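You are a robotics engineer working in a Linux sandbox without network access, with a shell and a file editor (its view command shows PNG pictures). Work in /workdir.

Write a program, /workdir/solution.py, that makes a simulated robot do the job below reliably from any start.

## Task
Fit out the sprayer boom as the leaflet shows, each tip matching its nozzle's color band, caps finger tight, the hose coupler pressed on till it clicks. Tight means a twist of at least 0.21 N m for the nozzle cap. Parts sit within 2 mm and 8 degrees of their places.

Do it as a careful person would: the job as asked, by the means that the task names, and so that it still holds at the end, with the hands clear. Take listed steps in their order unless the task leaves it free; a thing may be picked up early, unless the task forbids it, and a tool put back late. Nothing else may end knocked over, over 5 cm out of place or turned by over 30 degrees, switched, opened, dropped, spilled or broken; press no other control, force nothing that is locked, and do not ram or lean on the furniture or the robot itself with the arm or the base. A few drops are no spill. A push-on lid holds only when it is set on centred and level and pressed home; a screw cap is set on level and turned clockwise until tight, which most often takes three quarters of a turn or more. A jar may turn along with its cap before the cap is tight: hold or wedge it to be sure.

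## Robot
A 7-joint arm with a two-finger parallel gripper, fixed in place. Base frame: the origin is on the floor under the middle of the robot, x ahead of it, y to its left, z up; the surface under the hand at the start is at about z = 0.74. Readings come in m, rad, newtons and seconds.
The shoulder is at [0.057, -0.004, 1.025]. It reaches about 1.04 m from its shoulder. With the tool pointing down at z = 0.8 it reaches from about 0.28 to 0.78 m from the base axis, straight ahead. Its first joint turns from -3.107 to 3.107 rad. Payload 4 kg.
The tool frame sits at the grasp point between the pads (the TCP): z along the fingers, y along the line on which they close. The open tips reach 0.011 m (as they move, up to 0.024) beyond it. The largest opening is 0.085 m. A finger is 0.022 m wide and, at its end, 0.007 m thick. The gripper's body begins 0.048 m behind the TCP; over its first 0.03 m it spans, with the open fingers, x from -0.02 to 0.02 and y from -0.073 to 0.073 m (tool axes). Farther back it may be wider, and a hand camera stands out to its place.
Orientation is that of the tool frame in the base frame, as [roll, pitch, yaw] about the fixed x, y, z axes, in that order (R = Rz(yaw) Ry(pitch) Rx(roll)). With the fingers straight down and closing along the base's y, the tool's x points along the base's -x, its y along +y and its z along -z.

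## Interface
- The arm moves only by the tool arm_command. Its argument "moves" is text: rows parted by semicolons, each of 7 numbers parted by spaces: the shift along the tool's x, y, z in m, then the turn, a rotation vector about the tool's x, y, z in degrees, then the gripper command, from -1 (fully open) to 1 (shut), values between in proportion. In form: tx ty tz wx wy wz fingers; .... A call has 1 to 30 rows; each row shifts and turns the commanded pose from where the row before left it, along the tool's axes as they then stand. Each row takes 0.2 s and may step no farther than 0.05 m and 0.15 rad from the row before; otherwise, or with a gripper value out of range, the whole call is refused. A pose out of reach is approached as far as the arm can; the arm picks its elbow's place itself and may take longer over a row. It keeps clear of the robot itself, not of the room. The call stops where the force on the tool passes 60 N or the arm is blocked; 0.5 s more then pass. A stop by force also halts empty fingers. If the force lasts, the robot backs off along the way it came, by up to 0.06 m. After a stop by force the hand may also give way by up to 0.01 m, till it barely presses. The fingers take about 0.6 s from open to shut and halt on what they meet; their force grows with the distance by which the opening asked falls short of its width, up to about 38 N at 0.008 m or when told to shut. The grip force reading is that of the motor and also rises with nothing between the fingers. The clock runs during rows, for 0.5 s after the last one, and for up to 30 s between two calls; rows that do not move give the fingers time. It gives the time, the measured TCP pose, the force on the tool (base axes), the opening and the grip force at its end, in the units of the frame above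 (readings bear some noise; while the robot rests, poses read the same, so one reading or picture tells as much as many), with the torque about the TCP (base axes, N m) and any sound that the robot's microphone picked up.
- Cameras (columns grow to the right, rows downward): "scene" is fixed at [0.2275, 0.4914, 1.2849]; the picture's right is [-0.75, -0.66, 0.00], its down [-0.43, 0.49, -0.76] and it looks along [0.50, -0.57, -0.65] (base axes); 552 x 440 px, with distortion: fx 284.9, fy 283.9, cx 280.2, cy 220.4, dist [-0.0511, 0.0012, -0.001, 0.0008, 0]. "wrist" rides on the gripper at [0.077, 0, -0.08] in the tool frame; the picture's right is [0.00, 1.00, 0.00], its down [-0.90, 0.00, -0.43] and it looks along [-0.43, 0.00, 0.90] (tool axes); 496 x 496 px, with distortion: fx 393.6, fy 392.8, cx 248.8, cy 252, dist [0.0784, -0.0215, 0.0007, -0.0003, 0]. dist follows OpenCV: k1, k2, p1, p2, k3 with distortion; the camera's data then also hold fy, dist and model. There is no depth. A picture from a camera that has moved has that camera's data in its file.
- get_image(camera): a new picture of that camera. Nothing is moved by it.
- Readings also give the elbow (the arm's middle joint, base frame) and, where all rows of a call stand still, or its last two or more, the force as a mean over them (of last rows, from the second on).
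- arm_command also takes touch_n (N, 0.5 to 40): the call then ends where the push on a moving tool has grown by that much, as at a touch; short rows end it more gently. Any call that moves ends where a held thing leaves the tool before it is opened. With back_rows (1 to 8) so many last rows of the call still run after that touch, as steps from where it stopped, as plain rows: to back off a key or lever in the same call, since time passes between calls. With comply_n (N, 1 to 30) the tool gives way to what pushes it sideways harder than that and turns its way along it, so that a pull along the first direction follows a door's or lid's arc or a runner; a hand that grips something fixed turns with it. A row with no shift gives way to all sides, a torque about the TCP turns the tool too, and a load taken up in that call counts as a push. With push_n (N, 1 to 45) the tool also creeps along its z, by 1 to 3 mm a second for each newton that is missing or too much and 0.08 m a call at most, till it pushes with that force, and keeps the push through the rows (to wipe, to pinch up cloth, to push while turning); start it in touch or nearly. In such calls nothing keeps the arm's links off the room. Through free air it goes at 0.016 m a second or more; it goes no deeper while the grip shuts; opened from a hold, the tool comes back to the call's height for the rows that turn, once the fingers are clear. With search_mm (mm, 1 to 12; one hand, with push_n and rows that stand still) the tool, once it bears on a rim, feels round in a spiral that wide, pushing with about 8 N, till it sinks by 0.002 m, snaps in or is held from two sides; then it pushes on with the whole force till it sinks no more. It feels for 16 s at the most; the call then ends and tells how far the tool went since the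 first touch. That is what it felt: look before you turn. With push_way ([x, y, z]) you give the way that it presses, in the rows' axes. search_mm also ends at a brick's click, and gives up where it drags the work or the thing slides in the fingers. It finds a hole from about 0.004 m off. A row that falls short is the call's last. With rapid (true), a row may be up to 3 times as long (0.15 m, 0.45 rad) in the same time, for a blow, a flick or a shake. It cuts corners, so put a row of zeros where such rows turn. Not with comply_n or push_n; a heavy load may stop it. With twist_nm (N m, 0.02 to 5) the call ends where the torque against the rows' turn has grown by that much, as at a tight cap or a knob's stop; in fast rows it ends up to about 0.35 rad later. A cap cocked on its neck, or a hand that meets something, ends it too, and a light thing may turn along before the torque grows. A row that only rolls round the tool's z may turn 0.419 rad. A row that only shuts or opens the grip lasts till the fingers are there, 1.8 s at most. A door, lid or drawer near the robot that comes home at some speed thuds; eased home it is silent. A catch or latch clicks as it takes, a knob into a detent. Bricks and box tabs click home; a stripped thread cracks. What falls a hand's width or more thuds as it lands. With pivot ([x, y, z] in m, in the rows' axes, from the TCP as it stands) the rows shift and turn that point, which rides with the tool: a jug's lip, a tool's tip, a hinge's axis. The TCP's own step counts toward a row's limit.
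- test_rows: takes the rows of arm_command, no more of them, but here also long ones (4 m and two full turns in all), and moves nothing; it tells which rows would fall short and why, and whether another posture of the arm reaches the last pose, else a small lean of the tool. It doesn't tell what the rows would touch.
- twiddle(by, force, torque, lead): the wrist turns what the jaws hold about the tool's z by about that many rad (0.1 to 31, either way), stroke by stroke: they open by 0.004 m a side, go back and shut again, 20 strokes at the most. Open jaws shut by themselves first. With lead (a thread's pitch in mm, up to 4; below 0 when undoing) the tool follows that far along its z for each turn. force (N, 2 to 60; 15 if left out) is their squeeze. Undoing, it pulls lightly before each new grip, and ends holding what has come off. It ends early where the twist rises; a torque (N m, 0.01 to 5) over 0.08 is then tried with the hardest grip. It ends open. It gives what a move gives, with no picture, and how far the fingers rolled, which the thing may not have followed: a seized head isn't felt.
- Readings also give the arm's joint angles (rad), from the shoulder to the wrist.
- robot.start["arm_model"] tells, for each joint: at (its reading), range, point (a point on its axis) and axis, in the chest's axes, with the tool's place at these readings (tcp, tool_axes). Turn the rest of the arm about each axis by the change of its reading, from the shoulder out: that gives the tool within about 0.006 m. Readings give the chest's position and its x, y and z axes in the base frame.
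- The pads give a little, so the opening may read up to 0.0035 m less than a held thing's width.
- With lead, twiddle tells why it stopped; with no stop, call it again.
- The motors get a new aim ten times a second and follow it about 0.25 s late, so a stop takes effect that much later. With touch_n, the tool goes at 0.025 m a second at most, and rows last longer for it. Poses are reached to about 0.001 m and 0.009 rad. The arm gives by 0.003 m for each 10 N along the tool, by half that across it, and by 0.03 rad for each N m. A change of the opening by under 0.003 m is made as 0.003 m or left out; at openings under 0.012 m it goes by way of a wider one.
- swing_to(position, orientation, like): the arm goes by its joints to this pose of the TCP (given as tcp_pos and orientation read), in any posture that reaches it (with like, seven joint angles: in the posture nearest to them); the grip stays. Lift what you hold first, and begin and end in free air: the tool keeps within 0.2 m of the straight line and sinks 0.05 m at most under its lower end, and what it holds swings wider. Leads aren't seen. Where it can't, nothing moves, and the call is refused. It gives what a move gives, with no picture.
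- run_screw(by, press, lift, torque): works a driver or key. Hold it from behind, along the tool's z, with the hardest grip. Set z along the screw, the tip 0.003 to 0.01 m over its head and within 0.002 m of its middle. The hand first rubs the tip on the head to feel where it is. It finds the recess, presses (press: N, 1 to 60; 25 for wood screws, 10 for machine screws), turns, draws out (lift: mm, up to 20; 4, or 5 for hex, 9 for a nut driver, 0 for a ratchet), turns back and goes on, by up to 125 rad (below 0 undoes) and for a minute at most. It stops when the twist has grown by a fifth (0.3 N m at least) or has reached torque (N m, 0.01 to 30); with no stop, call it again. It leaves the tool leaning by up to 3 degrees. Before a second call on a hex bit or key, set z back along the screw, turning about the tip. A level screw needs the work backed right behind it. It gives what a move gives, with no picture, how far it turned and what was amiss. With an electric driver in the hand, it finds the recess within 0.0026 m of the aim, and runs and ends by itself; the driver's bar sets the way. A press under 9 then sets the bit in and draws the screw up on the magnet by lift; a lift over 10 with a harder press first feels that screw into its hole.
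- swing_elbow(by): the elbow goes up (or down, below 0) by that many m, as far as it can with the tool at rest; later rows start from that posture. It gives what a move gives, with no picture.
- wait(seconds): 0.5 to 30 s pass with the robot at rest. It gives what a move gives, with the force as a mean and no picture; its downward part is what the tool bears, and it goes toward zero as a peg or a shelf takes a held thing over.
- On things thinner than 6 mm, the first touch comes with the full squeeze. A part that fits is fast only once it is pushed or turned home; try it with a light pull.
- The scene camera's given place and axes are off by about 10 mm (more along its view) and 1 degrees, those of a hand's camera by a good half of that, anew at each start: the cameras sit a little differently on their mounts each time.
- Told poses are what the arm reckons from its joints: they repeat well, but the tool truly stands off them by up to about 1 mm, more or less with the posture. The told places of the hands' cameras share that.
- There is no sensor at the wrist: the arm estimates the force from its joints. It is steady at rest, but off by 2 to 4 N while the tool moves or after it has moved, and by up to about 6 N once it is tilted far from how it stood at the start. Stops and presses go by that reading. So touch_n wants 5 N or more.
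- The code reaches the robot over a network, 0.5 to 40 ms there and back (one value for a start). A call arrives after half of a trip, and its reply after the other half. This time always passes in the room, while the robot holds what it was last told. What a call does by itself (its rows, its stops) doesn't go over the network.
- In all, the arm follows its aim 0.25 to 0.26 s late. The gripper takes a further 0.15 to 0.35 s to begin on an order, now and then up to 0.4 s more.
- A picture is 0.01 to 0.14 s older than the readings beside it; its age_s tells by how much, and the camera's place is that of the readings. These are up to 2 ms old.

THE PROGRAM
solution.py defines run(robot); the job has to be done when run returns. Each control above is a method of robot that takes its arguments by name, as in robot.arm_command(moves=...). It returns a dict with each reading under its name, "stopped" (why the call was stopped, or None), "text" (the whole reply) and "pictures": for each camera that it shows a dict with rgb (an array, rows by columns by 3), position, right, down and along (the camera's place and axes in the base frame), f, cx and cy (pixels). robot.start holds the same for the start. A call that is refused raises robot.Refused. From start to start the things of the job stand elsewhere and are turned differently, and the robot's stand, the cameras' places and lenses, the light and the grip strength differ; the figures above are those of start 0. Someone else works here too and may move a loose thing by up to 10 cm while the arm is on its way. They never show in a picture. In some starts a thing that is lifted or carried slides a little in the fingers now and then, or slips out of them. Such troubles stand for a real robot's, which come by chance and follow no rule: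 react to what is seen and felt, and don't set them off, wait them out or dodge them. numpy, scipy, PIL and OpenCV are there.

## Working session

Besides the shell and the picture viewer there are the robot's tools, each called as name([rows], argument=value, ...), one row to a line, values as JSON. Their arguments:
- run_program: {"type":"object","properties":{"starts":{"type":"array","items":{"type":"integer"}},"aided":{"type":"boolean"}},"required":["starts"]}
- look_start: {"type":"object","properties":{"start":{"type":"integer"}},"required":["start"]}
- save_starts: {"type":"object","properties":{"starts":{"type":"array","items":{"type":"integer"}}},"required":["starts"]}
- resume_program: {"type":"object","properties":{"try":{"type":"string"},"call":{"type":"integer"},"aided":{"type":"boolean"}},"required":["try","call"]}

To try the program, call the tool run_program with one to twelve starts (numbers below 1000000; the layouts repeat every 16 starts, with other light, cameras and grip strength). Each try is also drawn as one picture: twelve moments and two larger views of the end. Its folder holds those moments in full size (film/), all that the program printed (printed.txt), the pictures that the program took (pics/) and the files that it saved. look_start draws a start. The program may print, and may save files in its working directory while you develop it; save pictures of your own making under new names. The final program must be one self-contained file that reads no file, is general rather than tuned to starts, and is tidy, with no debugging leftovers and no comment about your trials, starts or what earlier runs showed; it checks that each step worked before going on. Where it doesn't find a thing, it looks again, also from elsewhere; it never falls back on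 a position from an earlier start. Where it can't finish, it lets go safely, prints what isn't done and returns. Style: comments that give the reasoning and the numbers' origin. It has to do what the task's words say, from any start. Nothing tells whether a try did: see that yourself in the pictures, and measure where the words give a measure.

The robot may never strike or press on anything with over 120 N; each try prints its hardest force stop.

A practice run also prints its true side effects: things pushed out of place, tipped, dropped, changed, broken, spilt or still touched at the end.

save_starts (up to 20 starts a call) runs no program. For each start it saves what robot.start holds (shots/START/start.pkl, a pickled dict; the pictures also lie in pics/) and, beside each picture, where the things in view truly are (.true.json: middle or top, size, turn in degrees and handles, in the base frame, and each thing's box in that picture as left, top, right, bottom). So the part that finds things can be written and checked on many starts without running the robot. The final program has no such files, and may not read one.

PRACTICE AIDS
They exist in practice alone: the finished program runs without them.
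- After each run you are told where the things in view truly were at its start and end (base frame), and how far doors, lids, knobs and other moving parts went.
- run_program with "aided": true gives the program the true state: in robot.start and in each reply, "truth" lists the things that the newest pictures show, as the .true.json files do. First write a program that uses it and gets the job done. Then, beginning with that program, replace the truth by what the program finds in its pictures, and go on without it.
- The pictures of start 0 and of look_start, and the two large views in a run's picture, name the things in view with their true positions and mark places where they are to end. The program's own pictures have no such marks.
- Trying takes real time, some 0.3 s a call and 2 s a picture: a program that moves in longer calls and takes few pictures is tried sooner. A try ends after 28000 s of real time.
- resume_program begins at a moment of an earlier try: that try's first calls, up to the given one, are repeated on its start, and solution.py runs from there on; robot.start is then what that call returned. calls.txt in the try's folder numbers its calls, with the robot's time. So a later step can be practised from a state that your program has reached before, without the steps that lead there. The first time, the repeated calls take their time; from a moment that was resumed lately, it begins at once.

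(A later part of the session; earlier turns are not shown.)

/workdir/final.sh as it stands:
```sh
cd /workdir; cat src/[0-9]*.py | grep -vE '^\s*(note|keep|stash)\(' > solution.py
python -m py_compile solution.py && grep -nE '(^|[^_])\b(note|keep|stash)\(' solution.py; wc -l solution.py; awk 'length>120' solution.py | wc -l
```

```bash
cd /workdir && cat src/70_job*
```

```text
# --------------------------------------------------------------------- job

# Heights of a part's foot over the rim of its nozzle or the top of the inlet:
# where it is centred, still clear of the seat; where it is set on; where it is
# home. Cap and coupler are then pushed on lightly; a washer is left to drop in.
Heights = collections.namedtuple("Heights", "clear set_on home push")
HEIGHTS = {shape: Heights(*np.array(heights) * MM) for shape, heights in {
    STRAINER: (-24.5, -27, -38, 0.3), WASHER: (0.6, 0, -6, 0), CAP: (2, -8, -12.3, 3), COUPLER: (3, -17, -19, 3),
    **{tip: (0.5, -2.2, -2.2, 0.3) for tip in TIPS.values()}}.items()}
THREAD = 3.2 * TURN       # from setting a cap on till it is tight
THREAD_PITCH = 1.5 * MM
STALL = 18 * DEG          # the hand runs on by up to this much before a stop takes effect
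TIGHT = 0.4               # N m: the 0.21 asked, with room for the error of the reading
PRESS = 54                # N: over the 45 that a push fit may take, under the arm's stop at 60
WEAK_FIT = 0.36           # half hidden or in shade, a part at its place still fits with 0.45 or more
LEAST_STEP = 3.2 * MM     # the fingers may leave out a change of under 3 mm
MOST_TRIES = 10


class Step:
    """A part to be put on a seat."""

    def __init__(self, shape, seat):
        self.shape, self.seat, self.heights = shape, seat, HEIGHTS[shape]
        self.part = Body(shape, seat.at(self.heights.home))
        self.stance = None    # set while a part may be on the seat
        self.turned = 0.0     # how far a cap has been screwed on
        self.tries = 0

    def __str__(self):
        return f"the {self.shape.name} on the {self.seat.shape.name}"


class Fitter(Scout):
    """Puts the parts on the boom, checks each, and mends what went wrong."""

    def __init__(self, robot):
        super().__init__(robot)
        self.planner = None
        self.steps = []
        self.lost = {}        # for a shape, where a part of it was last known to be

    # ---- taking and letting go

    @property
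    def held(self):
        return self.grip.part.carried(self.arm.p, self.arm.axes)

    @property
    def squashed(self):
        return self.grip and self.grip.part.shape is WASHER and self.arm.opening < self.grip.width - 2 * MM

    def relocate(self, body, view, span, others):
        """Shifts a body level to where one picture shows it. Returns whether it shows."""
        def likeness(trial):
            edges = fit([trial], [view], [2, 2, 0, 0, 0, 5 * body.lying], others=others)
            # Under the hand a lying strainer mirrors only wood, so its outline has to do.
            return edges * max(painted(trial, [view], others), 0.8 * (body.shape is STRAINER and body.lying))

        trials = [body.carried(), body.carried()]
        seek(trials[1], [view], span, others=others)
        quality, trial = max(((likeness(trial), trial) for trial in trials), key=lambda entry: entry[0])
        note("  relocate", len(KEPT) - 1, body.shape.name, quality, (trial.p - body.p) / MM)
        # Less proof is needed that it has stayed than that it has moved.
        shows = quality > (WEAK_FIT if apart(trial.p, body.p) < MM else GOOD_FIT)
        if shows:
            body.p, body.axes = trial.p, trial.axes
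        return shows

    def take(self, stance):
        arm, bench, grip, part = self.arm, self.bench, stance.grip, stance.body
        arm.width = stance.opening
        self.travel(*stance.pose(HOVER))
        if not self.relocate(part, self.snap(), 6 * MM, bench.near(part.p, [part])):
            self.planner.failed.append(stance.pose())
            self.miss(part, "is not where it was seen")
        if not arm.settle(*stance.pose(), grip.point, 0.4 * MM):
            self.planner.failed.append(stance.pose())
            raise Trouble(f"the fingers met something on the way to the {part.shape.name}")
        if stance.lift:       # to get round a thin part, the pads have to rest on the top
            arm.move(arm.aim_p - (stance.lift + 0.5 * MM) * UP)
        inside = part.carried(-arm.axes.T @ arm.p, arm.axes.T)
        # About 20 N hold a light part; what is turned or pressed needs the full 38 N.
        # The pads give a little, and a washer that no peg backs squashes by 5 mm.
        soft = part.shape is WASHER and not bench.on_peg(part)
        arm.set_opening(grip.least_width - (9 if soft or part.shape in (CAP, COUPLER) else 4) * MM)
        note("  opening", arm.opening / MM, arm.reading["finger_force"], inside.p / MM - grip.part.p / MM)
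        if not (arm.holds() and grip.least_width - (7 if soft else 3.5) * MM < arm.opening < grip.width + 1.5 * MM):
            arm.set_opening(stance.opening)
            self.planner.failed.append(stance.pose())
            self.miss(part, "is not between the pads")
        if soft and stance.lift:      # it lies level with the fingertips, wherever the top truly is
            up = arm.axes[2]
            inside.p += ((hand_points(grip.width) @ up).min() - inside.p @ up + part.p[2] - part.bottom) * up
        grip.shut_on(inside)
        self.grip = grip
        bench.loose.remove(part)
        if not self.rise():
            raise Trouble(f"the {part.shape.name} did not come up")

    def miss(self, part, why):
        self.bench.loose = [other for other in self.bench.loose if other is not part]
        self.lost[part.shape] = part.middle
        raise Trouble(f"the {part.shape.name} {why}")

    def rise(self):
        arm = self.arm
        return arm.move(*arm.within_reach(arm.aim_p + HOVER * UP, arm.aim_axes), step=12 * MM)

    def let_go(self, opening):
        """Opens at once, so that the part leaves both pads together. A squashed
        washer springs back slowly, so there the fingers ease off step by step."""
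        steps = np.arange(self.arm.width, self.grip.width, LEAST_STEP) + LEAST_STEP if self.squashed else []
        for width in [*steps, opening]:
            self.arm.set_opening(width)
        self.grip = None
        self.rise()

    def set_aside(self, transfer):
        take, give = transfer.take, transfer.give
        note(" detour", take.grip.pitch / DEG, take.grip.point[0], take.cost, give.cost, give.body.p, give.body.axis)
        self.take(take)
        self.travel(*give.pose(HOVER))
        self.arm.feel_to(*give.pose())
        self.let_go(give.opening)
        if give.body.lying:   # it may have rolled or tipped over
            self.search(give.body.shape, give.body.middle)
        else:
            self.bench.loose.append(give.body)

    def put_down(self):
        """Puts the held part on a free spot, by feel, since its place in the fingers is in doubt."""
        arm, stance = self.arm, self.planner.put_away(self.grip)
        with contextlib.suppress(Trouble):
            if stance:
                self.travel(*stance.pose(HOVER))
        if arm.holds():
            arm.feel_to(at_height(arm.aim_p, self.bench.table))

    def free_hand(self, step):
        """After a mishap: puts down what is held, or notes where it fell."""
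        arm = self.arm
        if self.grip:
            if arm.holds():
                self.put_down()
            self.lost[step.shape] = self.held.middle
            if apart(self.held.middle, step.seat.p) > 0.04:
                step.stance = None
        self.let_go(arm.opening + 10 * MM if self.grip else arm.width)

    # ---- fitting

    def fetch(self, step):
        """Takes a part for a step, and returns the stance in which it is to be set on."""
        bench, shape, seat = self.bench, step.shape, step.seat
        if shape in self.lost or not bench.parts(shape):
            self.search(shape, self.lost.pop(shape, seat.p))
        goal = Body(shape, seat.at(step.heights.set_on))
        for detours in itertools.count():
            parts = [part for part in bench.parts(shape) if not bench.on_peg(part)] or bench.parts(shape)
            if not parts:
                step.tries += MOST_TRIES // 3       # a few searches of the whole bench are enough
                raise Trouble(f"no {shape.name} is to be seen")
            transfer = cheapest(self.planner.direct(part, goal, seat) for part in parts)
            cramped = transfer.take.cost if transfer else np.inf
            # A part that is upside down takes two quarter turns, and one more move if it is cramped.
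            detour = cramped > 3 and detours < 3 and cheapest(self.planner.detour(part, goal, seat) for part in parts)
            if detour and detour.take.cost < cramped - 2:
                self.set_aside(detour)
            elif transfer:
                note(f"{step}", "cost", transfer.cost, "pitch", round(transfer.take.grip.pitch / DEG), "off", transfer.take.grip.point[0], transfer.take.body.p, transfer.take.cost, transfer.give.cost, "lift", transfer.give.lift / MM, "slope", round(np.arcsin(min(1, transfer.give.body.axis[2])) / DEG))
                self.take(transfer.take)
                return transfer.give
            else:
                self.miss(parts[0], "lies where it cannot be taken")

    def set_on(self, step):
        """Carries the held part over its seat, checks both from there, centres
        the part and lowers it by feel."""
        arm, stance, seat = self.arm, step.stance, step.seat
        self.travel(*stance.pose(HOVER))
        view, part, seen = self.snap(), self.held, seat.carried()
        stash("over", self, seat)
        part.shape = SHADED.get(part.shape, part.shape)
        if self.squashed:
            part.squash(arm.axes[:, 1], arm.opening / (2 * WASHER.radius))
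        quality = fit([part], [view], [1, 1, 0, 0, 0, 0], frame=arm.axes)
        slide = (part.p - self.held.p) @ arm.axes
        note("  held", quality, slide / MM)
        if quality < WEAK_FIT or np.linalg.norm(slide) > 1.5 * MM:
            # If a part never looks right against this background, feeling has to do.
            if step.tries <= MOST_TRIES // 2:
                raise Trouble(f"the {step.shape.name} has slid in the fingers")
        elif self.squashed:   # its depth in the fingers is known, so one picture tells its place
            self.grip.part.p[0] += slide[0]
        self.relocate(seen, view, 0, [part, *self.bench.fitted_on(seat)])
        if apart(seen.p, seat.p) < 1.5 * MM:      # this picture and the survey are about equally good
            stance.body.p = at_height((seen.p + seat.p) / 2, stance.body.p[2])
        way, washer = step.heights.clear - step.heights.set_on, step.shape is WASHER
        # A washer has no taper to lead it in, and under 1 mm of play.
        centred = arm.settle(*stance.pose(way), self.grip.point, (0.1 if washer else 0.25) * MM)
        if centred and not washer:
            arm.move(arm.aim_p - (way + step.heights.push) * UP, step=way / 5, touch_n=12)
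        note("  set", centred, (self.held.p - stance.body.p - stance.lift * UP) / MM, arm.force)
        if not (centred and arm.holds() and self.held.p[2] < stance.body.p[2] + stance.lift + 4 * MM):
            if step.shape is CAP:
                self.bench.fitted.remove(self.bench.fitted_on(seat)[-1])        # the tip is checked anew
            raise Trouble(f"the {step.shape.name} did not go onto its seat")

    def sits(self, step, views):
        """Whether the pictures show the part level and at home."""
        part = step.part.carried()
        quality = fit([part], views, [1, 1, 0, 0, 0, 0], others=[step.seat, *self.bench.fitted_on(step.seat)])
        note("  sits", len(KEPT) - 1, len(views), quality, (part.p - step.part.p) / MM)
        stash("seated", self, step.seat, step.part)
        return quality > GOOD_FIT and apart(part.p, step.part.p) < 1.5 * MM

    def nudge(self, step):
        """Closes the fingers to a part's width over its seat, along two lines
        that cross. A part that has caught on the rim then drops in."""
        arm, grip = self.arm, step.stance.grip
        stances = [step.stance, *filter(None, self.planner.stances(grip, step.stance.body, True, step.seat))]
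        for stance in min(itertools.product(stances, stances), key=lambda pair: (
                pair[0].cost + pair[1].cost - 10 * abs(np.sin(pair[0].heading - pair[1].heading)))):
            self.straddle(stance)
            arm.set_opening(grip.width + 2 * MM)
            self.let_go(grip.width + 12 * MM)

    def straddle(self, stance):
        """Sets the fingers, wide apart, just over a seat."""
        self.arm.width = stance.grip.width + 25 * MM
        self.travel(*stance.pose(HOVER))
        self.arm.settle(*stance.pose(0.8 * MM), stance.grip.point)

    def clear_seat(self, step):
        """Shuts the fingers over a seat and takes off what stands askew there.
        Returns whether they met a part that a light pull does not move."""
        arm, stance = self.arm, step.stance
        self.straddle(stance)
        # For cap and coupler the pads are beside the seat, which they must not grip.
        arm.set_opening(stance.grip.width - 5 * MM if step.shape in (CAP, COUPLER) else 0)
        note("  fish", arm.opening / MM)
        met = arm.holds()
        if met and arm.move(arm.aim_p + 10 * MM * UP, step=2 * MM, touch_n=12):
            self.grip, step.stance = stance.grip, None
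            raise Trouble(f"the {step.shape.name} stood askew")
        self.let_go(stance.opening)
        return met

    def start_over(self, step):
        step.stance = None
        self.miss(step.part, "is not on its seat")

    def look_at_seat(self, step):
        return self.look_round(step.seat.p, 0.17, -10 * DEG)

    def check_seated(self, step):
        """For a strainer, washer or tip, which drop home by their weight."""
        self.travel(*step.stance.pose(HOVER))
        if self.sits(step, [self.snap()]) or self.sits(step, self.look_at_seat(step)):
            return
        self.nudge(step)
        note("TROUBLE nudged")
        if self.sits(step, self.look_at_seat(step)):
            return
        self.clear_seat(step)
        # Nothing stands over the rim now: a part that shows in the bore is in.
        if painted(step.part, self.look_at_seat(step), [step.seat]) < 0.7:
            self.start_over(step)

    def twist(self, step, run):
        """Turns the cap along a run of stances, and goes back with open fingers.
        Returns the angle turned, or None if the fingers found no cap."""
        arm, first = self.arm, run[0]
        cap, opening = first.body, arm.width
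        if not arm.on_aim():      # shutting off centre on a fixed thing would wrench it
            arm.aim_here()
            if not arm.settle(*first.pose(), first.grip.point):
                raise Trouble("the fingers met something beside the cap")
        start = arm.roll(cap.p, heading_and_lean(arm.axes)[0])
        arm.set_opening(first.grip.width - 12 * MM)
        if arm.reading["stopped"] or abs(arm.opening - first.grip.width) > 3.5 * MM:
            note("  no cap", arm.opening / MM)
            arm.set_opening(opening)
            return None
        # The hand bears down by 1 mm, about 3 N, and follows the thread.
        arm.follow([stance.pose((stance.heading - first.heading) / TURN * THREAD_PITCH - MM) for stance in run],
                   twist_nm=TIGHT)
        angle = start - arm.roll(cap.p, heading_and_lean(arm.axes)[0])
        arm.set_opening(opening)
        step.turned += angle
        note("  turns", step.turned / TURN, round(angle / DEG))
        cap.p = step.seat.at(max(step.heights.home, step.heights.set_on - step.turned / TURN * THREAD_PITCH))
        arm.follow([stance.pose() for stance in run[int(abs(angle) / HEADING_STEP)::-1] + [first]])
        return angle

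    def tighten(self, step):
        """Screws the cap down. Noise in the torque reading now and then stops a
        free stroke, so only three strokes in a row that stall at once count."""
        arm = self.arm
        run = self.planner.stroke(step.stance.body, step.seat)
        note("  stroke", run[0].grip.pitch / DEG, len(run))
        arm.width = min(stance.opening for stance in run)
        self.travel(*run[0].pose(HOVER))
        found, stalls = arm.settle(*run[0].pose(), run[0].grip.point), 0
        while found and stalls < 3 and step.turned < THREAD + TURN:
            angle = self.twist(step, run)
            found = angle is not None
            stalls = stalls + 1 if found and angle < STALL else 0
        if stalls == 3 and step.turned > THREAD - TURN:
            self.rise()
            return
        if stalls == 3:       # tight a whole turn early, the cap is cocked and is backed off
            arm.follow([stance.pose() for stance in run + run[-1:]])
            for _ in range(int((step.turned + TURN / 3) / HEADING_STEP / (len(run) - 1)) + 1):
                self.twist(step, run[::-1])
        self.rise()
        # A cap that is fast a whole turn past the thread's end has let the pads
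        # slip, which takes twice the twist asked.
        if not (self.clear_seat(step) and step.turned >= THREAD + TURN):
            self.start_over(step)

    def press_home(self, step):
        """Presses the coupler straight down till it clicks."""
        arm = self.arm
        if not self.grip:
            if self.clear_seat(step) and arm.clicked:
                return
            self.start_over(step)
        for _ in range(16):
            if not arm.clicked:
                arm.bear(PRESS)
                note("  press", (self.held.p - step.part.p) / MM, arm.force, arm.reading.get("heard"))
        for _ in range(8):
            arm.bear(0)
        note("  eased", (self.held.p - step.part.p) / MM, arm.force, arm.reading.get("heard"))
        if not arm.clicked:
            raise Trouble("the coupler did not click")
        self.let_go(step.stance.opening)

    def do(self, step):
        if not step.stance:
            step.stance, step.turned = self.fetch(step), 0.0
            self.arm.clicked = False
            self.set_on(step)
            if step.shape is not COUPLER:
                self.let_go(step.stance.opening)
        {CAP: self.tighten, COUPLER: self.press_home}.get(step.shape, self.check_seated)(step)
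        self.lost.pop(step.shape, None)
        self.bench.fitted.append(step.part)

    def undone(self):
        return [step for step in self.steps if step.part not in self.bench.fitted]

    def fit_out(self):
        self.survey()
        self.planner = Planner(self.arm, self.bench, self.mount)
        # The leaflet's order: the red nozzle, then the other two together, then the coupler.
        self.steps = [Step(shape or TIPS[colour], self.bench.nozzles[colour])
                      for colours in (["red"], ["blue", "yellow"])
                      for shape in (STRAINER, WASHER, None, CAP) for colour in colours]
        self.steps.append(Step(COUPLER, self.bench.inlet))
        while self.undone():
            step = self.undone()[0]
            step.tries += 1
            self.unwind()
            try:
                self.do(step)
            except Trouble as trouble:
                note("TROUBLE", trouble)
                self.free_hand(step)
                if step.tries >= MOST_TRIES:
                    raise
                print(f"Trying again, since {trouble}.")

    def stand_back(self):
        """Takes the hand well clear of the work."""
        self.rise()
        with contextlib.suppress(Trouble):
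            if self.planner:
                self.look(self.bench.at(0, 0, RIM_HEIGHT), 0.36, bearing(self.bench.outward), -35 * DEG)


def run(robot):
    fitter = Fitter(robot)
    try:
        fitter.fit_out()
        print("The boom is fitted out.")
    except (Trouble, robot.Refused) as trouble:
        print(f"Giving up, since {trouble}. Not done: {', '.join(map(str, fitter.undone())) or 'the whole job'}.")
    fitter.stand_back()
```

```bash
cd /workdir && sh final.sh && cmp solution.py cand_065.py && cat src/10_base.py src/20_arm.py
```

```text
1870 solution.py
0
"""Fits out the sprayer boom: a strainer, a washer, the matching tip and a cap
on each nozzle, then the hose coupler on the inlet.

The hand's camera surveys the bench, and models of the round parts are fitted to
its pictures. Each part is looked at again before it is taken and before it is
set on, and is checked on its seat: by sight, by the cap's twist or by the
coupler's click. A part that was moved or has slipped is sought and fitted anew.
"""

import collections
import contextlib
import functools
import itertools
import weakref

import cv2
import numpy as np
from scipy import ndimage
from scipy.optimize import least_squares
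from scipy.spatial.transform import Rotation

MM = 1e-3
DEG = np.pi / 180
TURN = 2 * np.pi
UP = np.array([0.0, 0.0, 1.0])
TABLE_Z = 0.74            # as given; refined from the pictures of the boom
MAX_OPENING = 85 * MM


class Trouble(Exception):
    """A step that could not be done."""


# ---------------------------------------------------------------- geometry

def unit(v):
    return v / np.maximum(np.linalg.norm(v, axis=-1, keepdims=True), 1e-12)


def flat(v):
    return np.asarray(v, float) * [1, 1, 0]


def at_height(p, z):
    return np.array([p[0], p[1], z])


def apart(a, b):
    """Distance seen from above."""
    return np.linalg.norm(flat(a - b), axis=-1)


def direction(angle, slope=0.0):
    return np.array([np.cos(angle) * np.cos(slope), np.sin(angle) * np.cos(slope), np.sin(slope)])


def bearing(v):
    return np.arctan2(v[1], v[0])


def wrap(angle, lowest=-np.pi):
    return (angle - lowest) % (2 * np.pi) + lowest


def ramp(value, zero, one):
    return np.clip((value - zero) / (one - zero), 0, 1)


def turn(rotvec):
    return cv2.Rodrigues(np.asarray(rotvec, float))[0]


def rotvec(matrix):
    return Rotation.from_matrix(matrix).as_rotvec()


def angle_between(a, b):
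    return np.arctan2(np.linalg.norm(np.cross(a, b)), a @ b)


def swing(a, b):
    """The shortest turn (rotation vector) from direction a to direction b."""
    return unit(np.cross(a, b)) * angle_between(a, b)


def hand_axes(heading, lean=(0, 0, 0)):
    """Fingers down with the camera on the side `heading`, then turned by `lean`."""
    return turn(lean) @ turn(UP * heading) @ np.diag([1.0, -1.0, -1.0])


def pitched(heading, pitch):
    """Hand axes turned about the closing line; a positive pitch lowers the camera."""
    return hand_axes(heading, pitch * direction(heading + np.pi / 2))


def heading_and_lean(axes):
    lean = swing(-UP, axes[:, 2])
    return bearing(turn(-lean) @ axes[:, 0]), lean


def fingertip_reach(opening):
    """How far the tips stand beyond the TCP. Each finger swings on a 57.5 mm
    link, which gives the stated 11 mm when open and 24 mm when shut."""
    return np.sqrt((57.5 * MM) ** 2 - (opening / 2 - 5.7 * MM) ** 2) - 33.1 * MM


# --------------------------------------------------------------------- arm

TOUCH = 8                 # N; the force reading wanders by up to 6 N in free air


class Arm:
    """Moves to absolute poses. Rows are steps from the commanded pose, which
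    no reading tells, so it is kept here as aim_p and aim_axes."""

    # The last joint ends where the camera faces the robot, so headings are
    # counted from "camera outward" and never turned across that side.
    LOWEST_ROLL = -160 * DEG
    LEAST_STRETCH, MOST_STRETCH = 0.36, 0.975       # just inside the elbow's range

    def __init__(self, robot):
        self.robot = robot
        model = robot.start["arm_model"]
        joints = np.array(model["point"])
        self.shoulder = np.array(robot.start["chest position"]) + at_height(joints[0], joints[1, 2])
        self.upper_arm = np.linalg.norm(joints[3] - joints[1])
        self.forearm = np.linalg.norm(joints[5] - joints[3])
        self.hand = np.linalg.norm(model["tcp"] - joints[5])
        self.width = MAX_OPENING      # the opening asked
        self.clicked = False
        self._note(robot.start)
        self.aim_here()

    def _note(self, reading):
        self.reading = reading
        self.p = np.array(reading["tcp_pos"])
        self.axes = Rotation.from_euler("xyz", reading["orientation"]).as_matrix()
        self.opening = reading["opening"]
        self.force = np.array(reading.get("mean force", reading["contact_force"]))
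        self.clicked |= any(sound in (reading.get("heard") or "") for sound in ("snap", "click"))

    def aim_here(self):
        """Counts the next rows from the measured pose, as the robot does after a stop."""
        self.aim_p, self.aim_axes = self.p, self.axes

    def on_aim(self):
        """Whether the tool is where it was sent, to little over the stated 1 mm and 0.009 rad."""
        return (np.linalg.norm(self.p - self.aim_p) < 1.5 * MM
                and np.linalg.norm(rotvec(self.axes.T @ self.aim_axes)) < 0.012)

    def azimuth(self, p):
        return bearing(p - self.shoulder)

    def roll(self, p, heading):
        return wrap(heading - self.azimuth(p), self.LOWEST_ROLL)

    def stretch(self, p, axes):
        """Shoulder-to-wrist distance as a share of the straight arm's."""
        wrist = p - self.hand * axes[:, 2]
        return np.linalg.norm(wrist - self.shoulder) / (self.upper_arm + self.forearm)

    def ease(self, p, axes):
        """How far a pose is from the arm's limits, with the elbow on top: under 0
        is too near, 1 is easy. The wrist bends by 117 degrees at most, and the
        joints beside it end at 175 degrees."""
        to_wrist = p - self.hand * axes[:, 2] - self.shoulder
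        span = np.linalg.norm(to_wrist)
        side = unit(np.cross(UP, to_wrist))
        cosine = (self.forearm ** 2 + span ** 2 - self.upper_arm ** 2) / (2 * self.forearm * span)
        forearm = turn(side * np.arccos(np.clip(cosine, -1, 1))) @ to_wrist / span
        # Where the wrist is nearly straight, the elbow takes up a sideways lean.
        hinge, bend = np.cross(forearm, axes[:, 2]) + 0.3 * side, angle_between(forearm, axes[:, 2]) / DEG
        roll = max(angle_between(hinge, -axes[:, 1]), abs(self.roll(p, heading_and_lean(axes)[0]))) / DEG
        stretch = self.stretch(p, axes)
        return min(1, (self.MOST_STRETCH - stretch) / 0.04, (stretch - self.LEAST_STRETCH) / 0.04, (112 - bend) / 10,
                   (75 - angle_between(hinge, side) / DEG) / 20, (155 - roll) / 20)

    def within_reach(self, p, axes):
        """The pose, leaning outward or inward as little as the arm's length asks."""
        about = np.cross(direction(self.azimuth(p)), UP)
        for _ in range(45):
            stretch = self.stretch(p, axes)
            if self.LEAST_STRETCH <= stretch <= self.MOST_STRETCH:
                break
            axes = turn(about * DEG * np.sign(stretch - self.LEAST_STRETCH)) @ axes
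        return p, axes

    def follow(self, poses, **options):
        """Runs through the poses, in rows short enough to be taken. Returns
        whether all of them were run."""
        rows = []
        p, axes = self.aim_p, self.aim_axes
        for next_p, next_axes in poses:
            count = int(max(np.linalg.norm(next_p - p) / 0.048, np.linalg.norm(rotvec(axes.T @ next_axes)) / 0.145)) + 1
            for left in range(count, 0, -1):
                # The robot takes shifts in whole tenths of a millimetre; the next row makes up the rest.
                shift = np.round(axes.T @ (next_p - p) / left, 4)
                spin = np.round(rotvec(axes.T @ next_axes) / left / DEG, 2)
                p, axes = p + axes @ shift, axes @ turn(spin * DEG)
                numbers = [*shift, *spin, 1 - 2 * self.width / MAX_OPENING]
                rows.append((" ".join(f"{number:.4f}" for number in numbers), p, axes))
        for first in range(0, len(rows), 30):
            batch = rows[first:first + 30]
            self._note(self.robot.arm_command(moves="; ".join(row[0] for row in batch), **options))
            _, self.aim_p, self.aim_axes = batch[-1]
            if self.reading["stopped"] or "out of reach" in self.reading["text"]:
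                note("  STOP", self.reading["stopped"], self.reading["text"].split("]]")[-1].replace("\n", " ")[:150], self.p, self.force, self.reading["joint angles"])
                self.aim_here()
                return False
        return True

    def line(self, start, end, step=35 * MM, turn_step=0.12):
        """Poses along a straight line, turning the way that the wrist allows."""
        (p0, axes0), (p1, axes1) = start, end
        heading0, lean0 = heading_and_lean(axes0)
        heading1, lean1 = heading_and_lean(axes1)
        spin = (self.roll(p1, heading1) - self.roll(p0, heading0)
                + wrap(self.azimuth(p1) - self.azimuth(p0)))
        count = int(max(np.linalg.norm(p1 - p0) / step,
                        (abs(spin) + np.linalg.norm(lean1 - lean0)) / turn_step)) + 1
        return [(p0 + s * (p1 - p0), hand_axes(heading0 + s * spin, lean0 + s * (lean1 - lean0)))
                for s in np.arange(1, count + 1) / count]

    def move(self, p, axes=None, step=35 * MM, **options):
        end = (p, self.aim_axes if axes is None else axes)
        poses = self.line((self.aim_p, self.aim_axes), end, step)
        # The extra row lets the arm come to rest before a picture is taken.
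        return self.follow(poses + [end], **options)

    def feel_to(self, p, axes=None):
        """Moves gently, ending at a touch. Returns whether the way was free."""
        return self.move(p, axes, step=5 * MM, touch_n=TOUCH)

    def settle(self, p, axes, point, tolerance=0.5 * MM):
        """Comes down to a pose so that a point of the tool stands at its place.
        Friction in the joints swallows small corrections and scatters each
        landing by 0.25 mm, so it lands anew, corrected by half the error, till
        one is near enough. Returns whether the way was free."""
        aim = p
        for count in range(25):
            lift = 0 if count else 4 * MM
            way = [(aim + height * UP, axes) for height in (4 * MM, 4 * MM, (4 * MM + lift) / 2, lift, lift)]
            if not self.follow(self.line((self.aim_p, self.aim_axes), way[0], 5 * MM) + way[1:], touch_n=TOUCH):
                return False
            error = p + lift * UP + axes @ point - self.p - self.axes @ point
            if count and np.linalg.norm(error / [tolerance, tolerance, 0.55 * MM]) < 1 + count / 12:
                break
            aim = aim + error * (0.5 if count else 1)
        note("   settle", count, error / MM)
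        return True

    def set_opening(self, width):
        self.width = np.clip(width, 0, MAX_OPENING)
        self.follow([(self.aim_p, self.aim_axes)] * 2)

    def holds(self):
        """Empty jaws go on to the opening asked, which reads true to 0.5 mm, and rest there."""
        return self.opening > self.width + 0.6 * MM and self.reading["finger_force"] > 2

    def bear(self, force):
        """Steps toward pressing straight down with a force. The arm gives by at
        least 0.15 mm for each newton, so the step never goes too far."""
        self.move(self.aim_p + (self.force - force * UP) * 0.15 * MM)

    def perch(self, azimuth):
        """A place in free air, higher than all that stands on the bench."""
        return at_height(self.shoulder + 0.4 * direction(azimuth), 1.08)

    def elbow_up(self, azimuth):
        """Swings to a plumb pose at the perch, in the posture with the elbow on top."""
        self._note(self.robot.swing_to(
            position=self.perch(azimuth).tolist(),
            orientation=Rotation.from_matrix(hand_axes(azimuth)).as_euler("xyz").tolist(),
            like=[float(azimuth), 0.3, 0.0, 1.5, 0.0, 1.3, 0.0]))
        self.aim_here()
```

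```bash
cd /workdir && cat src/60_plan.py src/65_scout.py
```

```text
# ------------------------------------------------------------------- grips

# Cross sections (z, x from, x to, y from, y to) in mm: of a finger, from the
# middle of its pad's tip edge, and of the hand with its camera, from the TCP.
FINGER = [(0, -11, 11, 0, 8), (-8, -11, 11, 0, 13), (-36, -13, 13, 0, 27), (-38, -19.5, 19.5, 0, 28),
          (-50, -20, 20, 0, 34)]
HAND = [(-28, -22, 22, -58, 58), (-46, -24, 24, -77, 77), (-75, -26, 26, -78, 78), (-83, -68, 52, -72, 72),
        (-135, -68, 102, -55, 55), (-200, -58, 102, -58, 58), (-340, -60, 60, -60, 60)]
CAMERA = [(-60, 24, 128, -38, 38), (-140, 24, 128, -54, 54)]

# Where a part is gripped, in mm: its width, the height on it, and how far
# behind the fingertips that point lies. The pads do not fit into a nozzle, so
# small parts are held by the very tips; a washer squeezes out unless they span its edge.
HOLDS = {STRAINER: (17.3, 31, 3.8), WASHER: (17.5, 1.9, 2.5), CAP: (33.6, 10.5, 6.5), COUPLER: (31.4, 19, 9),
         **{tip: (12, 9.5, 3.8) for tip in TIPS.values()}}
# The body of a fallen tip lies too near the table, so that is taken by its collar.
FALLEN_HOLDS = {**HOLDS, **{tip: (17.6, 1.15, 3) for tip in TIPS.values()}}
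# Likewise a strainer that stands on its collar is taken by its body.
UPENDED_HOLDS = {**FALLEN_HOLDS, STRAINER: (10.4, 8, 4)}
LONG_PARTS = (STRAINER, COUPLER)      # the others are squat
HOVER = 50 * MM           # from this far above, a part or seat is in sight and out of the fingers' shadow
OFFSETS = np.array([0, 5, -5, 7.5, -7.5, 9.3, -9.3]) * MM       # of a part from the middle of the 22 mm wide pads
HEADING_STEP = 5 * DEG


def skin(sections, step):
    """Points about `step` mm apart on the first section and the sides."""
    sections = np.array(sections, float)
    points = []
    for a, b in zip(sections, sections[1:]):
        for z, x0, x1, y0, y1 in np.linspace(a, b, int((a[0] - b[0]) / (1.5 * step)) + 1, endpoint=False):
            xs, ys = (np.linspace(low, high, int((high - low) / step) + 2) for low, high in ((x0, x1), (y0, y1)))
            points += [(x, y, z) for x in xs for y in ys if z == sections[0, 0] or x in (x0, x1) or y in (y0, y1)]
    return np.array(points) * MM


@functools.lru_cache(maxsize=None)
def hand_points(opening):
    finger = skin(FINGER, 6) + [0, opening / 2, fingertip_reach(opening)]
    return np.concatenate([finger, finger * [1, -1, 1], skin(CAMERA, 18), skin(HAND, 18)])


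def cheapest(options):
    return min(filter(None, options), key=lambda option: option.cost, default=None)


class Grip:
    """A way to hold a part: with the part upright, the hand is pitched by
    `pitch`, and the gripped point lies `offset` from the pads' middle line."""

    def __init__(self, part, pitch, offset):
        holds = HOLDS if part.axis[2] > 0.7 else FALLEN_HOLDS if part.axis[2] > -0.7 else UPENDED_HOLDS
        self.width, height, depth = np.array(holds[part.shape]) * MM
        self.least_width = self.width
        self.point = np.array([offset, 0, fingertip_reach(self.width) - depth])
        axis = pitched(0, pitch).T @ UP
        self.part = Body(part.shape, self.point - height * axis, axis)      # in tool axes

    @property
    def pitch(self):
        return np.arctan2(-self.part.axis[0], -self.part.axis[2])

    def fits(self):
        """Whether the pads stay off any collar that is wider than the grip."""
        across = np.outer(np.linspace(-1, 1, 9), np.cross(self.part.axis, [0, 1, 0]))
        for radius, height in self.part.shape.section:
            if 2 * radius > self.width + MM:
                chord = self.part.at(height) + across * np.sqrt(radius ** 2 - self.width ** 2 / 4)
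                if np.any((abs(chord[:, 0]) < 12 * MM) & (chord[:, 2] < fingertip_reach(self.width) + 0.8 * MM)):
                    return False
        return True

    def pose(self, body, heading):
        """The tool's pose when the part is where `body` is."""
        axes = body.carried().axes @ pitched(heading, self.pitch)
        return body.p - axes @ self.part.p, axes

    def shut_on(self, part):
        """Notes where the part truly is in tool axes; shutting centres it between the pads."""
        self.part = Body(part.shape, part.p * [1, 0, 1], part.axis * [1, 0, 1])


class RoughGrip:
    """Holds a lying part askew or by its ends, where there is no room for a
    proper grip. It may turn between the pads, so it is only laid down elsewhere."""

    def __init__(self, part, pitch, offset, skew):
        length, radius = part.shape.height, part.shape.radius
        self.width = round(length * abs(np.sin(skew)) + 2 * radius * abs(np.cos(skew)), 4)
        self.least_width, self.pitch, self.skew = min(length, radius), pitch, skew
        self.point = np.array([offset, 0, fingertip_reach(self.least_width) - radius / 2])
        axis = pitched(skew, pitch)[0]
        self.part = Body(part.shape, self.point - length / 2 * axis, axis)

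    def pose(self, body, heading):
        axes = pitched(heading + self.skew, self.pitch)
        return body.middle - axes @ self.point, axes

    def shut_on(self, _part):
        """Laying the part down needs no more exact place."""


class Stance:
    """The hand at a part: where it takes it or lets it go, `lift` above its place."""

    def __init__(self, grip, body, heading, opening, lift, cost):
        self.grip, self.body, self.heading = grip, body, heading
        self.opening, self.lift, self.cost = opening, lift, cost

    def pose(self, above=0.0):
        p, axes = self.grip.pose(self.body, self.heading)
        return p + (self.lift + above) * UP, axes


Transfer = collections.namedtuple("Transfer", "cost take give")


class Planner:
    """Chooses grips that the arm can reach and that keep the hand off everything
    else. A cost of 1 weighs as much as leaning the hand by 15 degrees."""

    def __init__(self, arm, bench, mount):
        self.arm, self.bench, self.mount = arm, bench, mount
        self.failed = []      # poses from which a part could not be taken

    def stances(self, grip, body, giving=False, seat=None, without=()):
        """For each heading, clockwise through the wrist's range, a stance or None.
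        The hand stays as much higher as its pads need to clear the table or the
        `seat`; only when `giving` may that be more than a trifle."""
        arm, bench = self.arm, self.bench
        floor = bench.floor(body.middle, below=body.bottom + 3 * MM)
        blocks = bench.blocks([body, *without])
        blocks = blocks[blocks[:, 6] > floor + MM]
        own = apart(blocks[:, :3], seat.p) < 3 * MM if seat else np.zeros(len(blocks), bool)
        blocks, below = blocks[~own], blocks[own]
        if body.lying:
            headings = bearing(body.axis) + np.array([0, np.pi])        # the pads close level
        else:
            headings = arm.azimuth(body.p) + np.arange(36, -36, -1) * HEADING_STEP
        for heading in headings:
            p, axes = grip.pose(body, heading)
            ease = min(arm.ease(p, axes), arm.ease(p + HOVER * UP, axes))
            shut = p + hand_points(grip.least_width) @ axes.T
            lift = max(0, floor + 0.1 * MM - shut[:, 2].min())
            if ease < 0 or lift > (8 if giving else 1) * MM:
                yield None
                continue
            lift = (below[:, 6] + 0.2 * MM - shut[:, 2:])[bench.beside(shut, below) < 0.5 * MM].max(initial=lift)
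            eye = p + axes @ self.mount.place + HOVER * UP
            hidden = not giving and any(other.hides(eye, body.middle[None])[0] for other in bench.near(body.p, [body]))
            likeness = sum(ramp(np.linalg.norm(p - q) / 0.03 + np.linalg.norm(axes - turned), 1.5, 0)
                           for q, turned in self.failed)
            cost = (1.5 * (1 - ease) + 2 * hidden + 2 * likeness + lift / (3 * MM)
                    + 0.1 * abs(arm.roll(p, heading_and_lean(axes)[0])))
            options = []
            # A narrower opening is the last resort in a tight place.
            for spare, penalty in ((12 * MM, 0), (7 * MM, 0.6), (4 * MM, 1.5)):
                gap = bench.clearance(p + lift * UP + hand_points(grip.width + spare) @ axes.T, blocks)
                if gap > 0:
                    tight = 3 * ramp(gap, 10 * MM, 0) ** 2 + 2 * ramp(gap, 2 * MM, 0)
                    options.append(Stance(grip, body, heading, grip.width + spare, lift, cost + penalty + tight))
                if not -4 * MM < gap < 6 * MM:
                    break
            yield cheapest(options)

    def grips(self, part, goal):
        """The grips that serve both attitudes, with their costs. The hand leans
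        by 55 degrees at most: beyond that its body meets the table."""
        tilts = np.array([angle_between(UP, body.axis) for body in (part, goal)])
        for offset in OFFSETS:
            cost = (abs(offset) / (8 * MM)) ** 3
            for pitch, side in itertools.product(tilts.mean() + np.arange(-55, 56, 5) * DEG, (-1, 1)):
                grip, lean = Grip(part, side * pitch, offset), abs(pitch - tilts).max()
                if pitch > -side * DEG and lean < 56 * DEG and grip.fits():
                    yield cost + lean / (15 * DEG), grip
            if part.lying and abs(goal.axis[2]) < 0.3:
                for pitch, skew in itertools.product(np.arange(-40, 41, 10) * DEG, np.arange(0, 180, 15) * DEG):
                    grip = RoughGrip(part, pitch, offset, skew)
                    yield 2 + cost + abs(pitch) / (15 * DEG) + abs(np.sin(2 * skew)), grip

    def transfer(self, part, goals, seat=None, without=()):
        """The easiest Transfer of a part to one of some goals of the same slope, or None."""
        best = None
        for cost, grip in sorted(self.grips(part, goals[0]), key=lambda entry: entry[0]) if goals else ():
            if best and cost > best.cost:
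                break
            if part.lying and not any(self.stances(grip, part, without=without)):       # quick to rule out
                continue
            give = cheapest(stance for goal in goals
                            for stance in self.stances(grip, goal, True, seat, [part, *without]))
            if give and (not best or cost + give.cost < best.cost):
                take = cheapest(self.stances(grip, part, without=without))
                best = cheapest([best, take and Transfer(cost + take.cost + give.cost, take, give)])
        return best

    def free_spots(self):
        """Places on the table before the boom, the roomiest and easiest to reach first."""
        bench = self.bench
        spots = table_grid(bench.at(0, -0.14), (0.2, 0.06), 0.02, bench.table, bench.heading).reshape(-1, 3)
        room = np.minimum(bench.beside(spots, bench.blocks()).min(axis=1), 0.09)
        order = np.argsort(0.1 * abs(apart(spots, self.arm.shoulder) - 0.5) - room)
        chosen = []
        for spot in spots[order][room[order] > 0.035]:
            if all(apart(spot, other) > 0.07 for other in chosen):
                chosen.append(spot)
        return chosen[:3]

    @staticmethod
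    def rests(shape, spot, slope):
        """A part on a spot, with its axis climbing by `slope` degrees, pointing all ways."""
        for yaw in range(0, 1 if slope == 90 else 360, 30):
            rest = Body(shape, spot, direction(yaw * DEG, slope * DEG))
            rest.p += flat(spot - rest.middle) + (spot[2] - rest.bottom) * UP
            yield rest

    def put_away(self, grip):
        """A stance that stands the held part on a free spot, else lays it there, or None."""
        shape = grip.part.shape
        for slope, spot in itertools.product((90, LYING_SLOPE[shape]), self.free_spots()):
            stance = cheapest(stance for rest in self.rests(shape, spot, slope)
                              for stance in self.stances(grip, rest, giving=True))
            if stance:
                return stance
        return None

    def detour(self, part, goal, seat):
        """A Transfer to a free spot, or None. There the part is stood on its
        foot; else, if it is squat, let go at a slant from which it rights
        itself; else laid down, or nearly so, where it is handy to take anew."""
        def onward(rest):
            if part.shape in LONG_PARTS:
                return self.transfer(rest, [goal], seat, [part])
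            slants = self.rests(part.shape, at_height(rest.middle, rest.bottom), 65)
            return self.transfer(rest, list(slants), without=[part])

        for slope in [90] + [65] * (part.shape not in LONG_PARTS) + [LYING_SLOPE[part.shape], -20]:
            rests = [rest for spot in self.free_spots() for rest in self.rests(part.shape, spot, slope)]
            handy = sorted(filter(None, map(onward, rests if slope < 45 else ())), key=lambda option: option.cost)
            transfer = self.transfer(part, [option.take.body for option in handy[:6]]) or self.transfer(part, rests)
            if transfer:
                return transfer
        return None

    def direct(self, part, goal, seat):
        """A Transfer straight to a seat, or None."""
        if part.axis[2] < 0.99 and part.shape not in LONG_PARTS:
            return None       # a squat part's attitude shows too vaguely for that
        # Off a flat top a washer can only be taken plumb. Where the hand has to
        # lean to reach the nozzle, the washer leans with it and goes in edge first.
        slopes = (90, 78, 66) if part.shape is WASHER else (90,)
        inward = self.arm.azimuth(goal.p) + np.pi
        goals = (Body(part.shape, goal.p, direction(inward, slope * DEG)) for slope in slopes)
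        return next(filter(None, (self.transfer(part, [goal], seat) for goal in goals)), None)

    def stroke(self, cap, nozzle):
        """The run of stances for the best clockwise stroke on a cap."""
        runs = []
        for pitch in np.array([0, -10, 10, -20, 20, -28, 28, -35]) * DEG:
            stances = self.stances(Grip(cap, pitch, 0), cap, True, nozzle)
            groups = itertools.groupby(stances, lambda stance: bool(stance) and stance.cost < 2.2)
            runs += [list(run) for usable, run in groups if usable]
        if not runs:
            raise Trouble("there is no room to turn the cap")
        return max(runs, key=lambda run: len(run) / (1 + abs(run[0].grip.pitch) / (30 * DEG)))


# ----------------------------------------------------------------- looking

WOOD = np.array([0.72, 0.62, 0.485])      # the table's colour, by which the pictures are balanced


class Scout:
    """Moves the hand about the bench and finds things with its camera."""

    def __init__(self, robot):
        self.robot, self.arm = robot, Arm(robot)
        self.mount = Mount.told(robot.start["pictures"]["wrist"], self.arm.p, self.arm.axes)
        self.bench = None
        self.grip = None      # set while a part is held
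        # A second look comes from elsewhere, past any glare or thing in the way.
        self.veers = itertools.cycle(np.array([0, 30, -30]) * DEG)
        self.pitches = itertools.cycle(np.array([0, -12]) * DEG)

    def snap(self):
        reading = self.robot.get_image(camera="wrist")
        keep(self, reading)
        return View(reading["pictures"]["wrist"], self.mount, self.arm.p, self.arm.axes, self.arm.opening)

    def travel(self, p, axes):
        """Goes up, across at the lowest height that is clear, and down. Loose
        parts may stand anywhere, so all the table counts as a strainer high."""
        arm, bench = self.arm, self.bench
        blocks = np.vstack([bench.blocks(), block(bench.middle, bench.table + STRAINER.height, radius=2)])
        points = hand_points(max(arm.width, round(arm.opening, 3)))
        if self.grip:
            part = self.grip.part
            points = np.vstack([points, [part.at(height) + part.axes @ direction(angle) * radius
                                         for radius, height in part.shape.section for angle in range(6)]])
        for height in np.arange(max(arm.aim_p[2], p[2]), 1.3, 0.015):
            corners = [(arm.aim_p, arm.aim_axes), (at_height(arm.aim_p, height), arm.aim_axes),
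                       (at_height(p, height), axes), (p, axes)]
            legs = [[arm.within_reach(*pose) for pose in arm.line(a, b) + [b]] for a, b in zip(corners, corners[1:])]
            if all(bench.clearance(q + points @ turned.T, blocks) > 15 * MM for q, turned in legs[1]):
                if not arm.follow(sum(legs, [])):
                    raise Trouble(f"a move ended early ({arm.reading['stopped']})")
                if not arm.on_aim():
                    arm.aim_here()
                return
        raise Trouble("there is no clear way")

    def unwind(self):
        """A wrist that has passed through straight and bends the other way lacks
        the range that the plans count on, so it is swung back. Leaning the hand
        outward first straightens the wrist, which keeps the swing narrow."""
        arm = self.arm
        azimuth = arm.azimuth(arm.p)
        for lean in (25 * DEG, 50 * DEG):
            if arm.reading["joint angles"][5] < -0.3:
                axes = pitched(azimuth, -lean)
                with contextlib.suppress(Trouble, self.robot.Refused):
                    self.travel(arm.perch(azimuth) + 0.2 * (axes[:, 2] + UP), axes)
                    arm.elbow_up(azimuth)

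    def look(self, target, distance, heading, pitch):
        """A picture of a place, from the nearest pose to the wished one that is
        easy and clear; None if there is no such pose."""
        arm = self.arm
        blocks, points = self.bench.blocks(), hand_points(arm.width)
        outward = turn(2 * DEG * np.cross(direction(arm.azimuth(target)), UP))
        changes = itertools.product((0, 20, -20, 45, -45, 90, -90), (0, -10, 10, -20, 20), (0, 0.03, 0.07))
        for veer, nod, back in sorted(changes, key=lambda change: np.abs(change) @ [1 / 30, 1 / 10, 1 / 0.03]):
            axes = pitched(heading + veer * DEG, pitch + nod * DEG)
            sight = self.mount.place + (distance + back) * self.mount.axes[:, 2]
            for _ in range(20):
                if arm.stretch(target - axes @ sight, axes) > 0.95:
                    axes = outward @ axes
            p = target - axes @ sight
            if arm.ease(p, axes) > 0.3 and self.bench.clearance(p + points @ axes.T, blocks) > 18 * MM:
                self.travel(p, axes)
                return self.snap()
        return None

    def tour(self, sights, distance, pitch, opening=70 * MM):
        """Pictures of several (target, heading) pairs."""
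        self.arm.width = opening
        return list(filter(None, (self.look(target, distance, heading, pitch) for target, heading in sights)))

    def look_round(self, target, distance, pitch):
        azimuth = self.arm.azimuth(target) + next(self.veers)
        return self.tour([(target, azimuth + side * 110 * DEG) for side in (-1, 0, 1)], distance, pitch)

    def face_boom(self):
        """Finds the boom's plate in the scene picture and swings the arm toward it."""
        arm = self.arm
        arm.move(at_height(arm.p, 1.1))
        for aside in (0, 0.7, -0.7, 0):       # the arm itself may hide the plate
            picture = self.robot.get_image(camera="scene")["pictures"]["scene"]
            view = View(picture, Mount.told(picture))
            score, middle, heading = spot_plate([view], arm.shoulder, 0.95, 5 * MM, np.arange(0, 180, 3) * DEG)
            arm.elbow_up(arm.azimuth(middle) if score > GREEN_PLATE else aside)
            if score > GREEN_PLATE:
                return middle, heading
        raise Trouble("the boom is not to be seen")

    def place_bench(self, views, span):
        """Corrects the plate's place by up to `span`, and finds the leaflet behind it."""
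        headings = self.bench.heading + np.arange(-8, 8.1, 0.5) * DEG
        _, middle, heading = spot_plate(views, self.bench.middle, span, 2.5 * MM, headings)
        self.bench = Bench(middle, heading, self.arm.shoulder)
        self.bench.find_leaflet(views)

    def overview(self, veer):
        """Pictures along the boom and along the table before it."""
        for _ in range(2):
            bench, ahead = self.bench, bearing(self.bench.outward) + veer
            far = self.tour([(bench.at(along, 0.03), ahead) for along in np.linspace(-0.35, 0.35, 6)], 0.32, -25 * DEG)
            near = self.tour([(bench.at(along, -0.17), ahead - 2 * along) for along in np.linspace(0.36, -0.36, 7)],
                             0.3, 0)
            if not near:
                raise Trouble("the bench is out of reach")
            # Most of what the pictures show above the fingers is wood.
            self.mount.gains = WOOD / np.median([view.rgb[:300:4, ::4] for view in far + near], axis=(0, 1, 2))
            # The scene camera sees a far plate at a flat angle, which makes 0.1 m of its 1 or 2 degrees.
            self.place_bench(far + near, 0.2)
            if apart(self.bench.middle, bench.middle) < 0.06:
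                break
        return far, near

    def measure_boom(self, veer):
        """Looks over the bench, then closely at the boom, with the hand turned
        by `veer`. Returns the pictures if they showed the boom and the pads,
        by which the hand's camera is corrected."""
        self.bench = Bench(*self.face_boom(), self.arm.shoulder)
        far, near = self.overview(veer)
        ahead = bearing(self.bench.outward) + veer
        rounds = ((-110, (-0.9, 0, 0.9)), (0, (0.75, -0.75)), (110, (-0.9, 0, 0.9)))
        close = self.tour([(self.bench.at(along * NOZZLE_SPACING, 0, RIM_HEIGHT - 0.02), ahead + side * DEG)
                           for side, alongs in rounds for along in alongs], 0.2, 10 * DEG, opening=50 * MM)
        pad_views = near[::2] + close[::3]
        seek_pads(self.mount, pad_views)
        pads = fit([], pad_views, [0] * 6, reaches=(5, 3, 2, 1.5), mount=self.mount)
        note("pads", pads)
        self.place_bench(far + near, 0.03)
        stash("plate", self)
        if pads < GOOD_FIT or not self.bench.find_boom(close):
            return []
        self.bench.find_leaflet(far + near)
        return far + near + close

    def survey(self):
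        """Finds the boom, the leaflet, the rack and the parts."""
        told = self.mount
        for veer in (0, 20, -20):
            self.mount = Mount(told.place, told.axes)
            views = self.measure_boom(veer * DEG)
            if views:
                for shape, count in STOCK.items():
                    self.bench.find(shape, count, views, self.bench.grid(), [90, 0] if shape is COUPLER else [90])
                stash("survey", self)
                return
        raise Trouble("the nozzles are not to be seen")

    def search(self, shape, place):
        """Looks for one more part of a shape: round a place (a part is moved by
        up to 0.1 m), farther round it (a part may roll), then all over the bench."""
        bench = self.bench
        place = at_height(place, bench.table)
        azimuth, ahead = self.arm.azimuth(place), bearing(bench.outward)
        ring = [(place + 0.14 * direction(azimuth + k * 60 * DEG), azimuth) for k in range(6)]
        rows = [(bench.at(side * along, behind), ahead + side * 50 * DEG)
                for side, behind in ((1, 0.05), (-1, -0.12), (1, -0.26)) for along in np.linspace(-0.45, 0.45, 7)]
        pitch = next(self.pitches)
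        views = self.look_round(place, 0.27, pitch)
        for sights, span in (([], 0.16), (ring, 0.3), (rows, None)):
            views += self.tour(sights, 0.27, pitch)
            grid = table_grid(place, (span, span), 3 * MM, bench.table) if span else bench.grid()
            if self.spot(shape, views, grid, leaning=bool(sights)):
                # Close pictures tell a part from a look-alike, and show where it has come to rest.
                middle = bench.loose.pop().middle
                close = self.look_round(middle, 0.2, 0)
                if self.spot(shape, close, table_grid(middle, (0.05, 0.05), 3 * MM, bench.table), leaning=True):
                    stash("found", self, bench.loose[-1])
                    return
                views += close

    def spot(self, shape, views, grid, leaning):
        """Finds one more part as it rests on a flat top, or else `leaning` on something."""
        bench, count = self.bench, len(self.bench.parts(shape)) + 1
        return (bench.find(shape, count, views, grid, [90, -90, LYING_SLOPE[shape]])
                or leaning and bench.find(shape, count, views, grid, range(-70, 71, 20), most_spots=3))
```

```bash
cd /workdir && cmp solution.py cand_065.py && ls runs | tail -3
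```

```text
066_start1021
066_start1022
066_start1023
```

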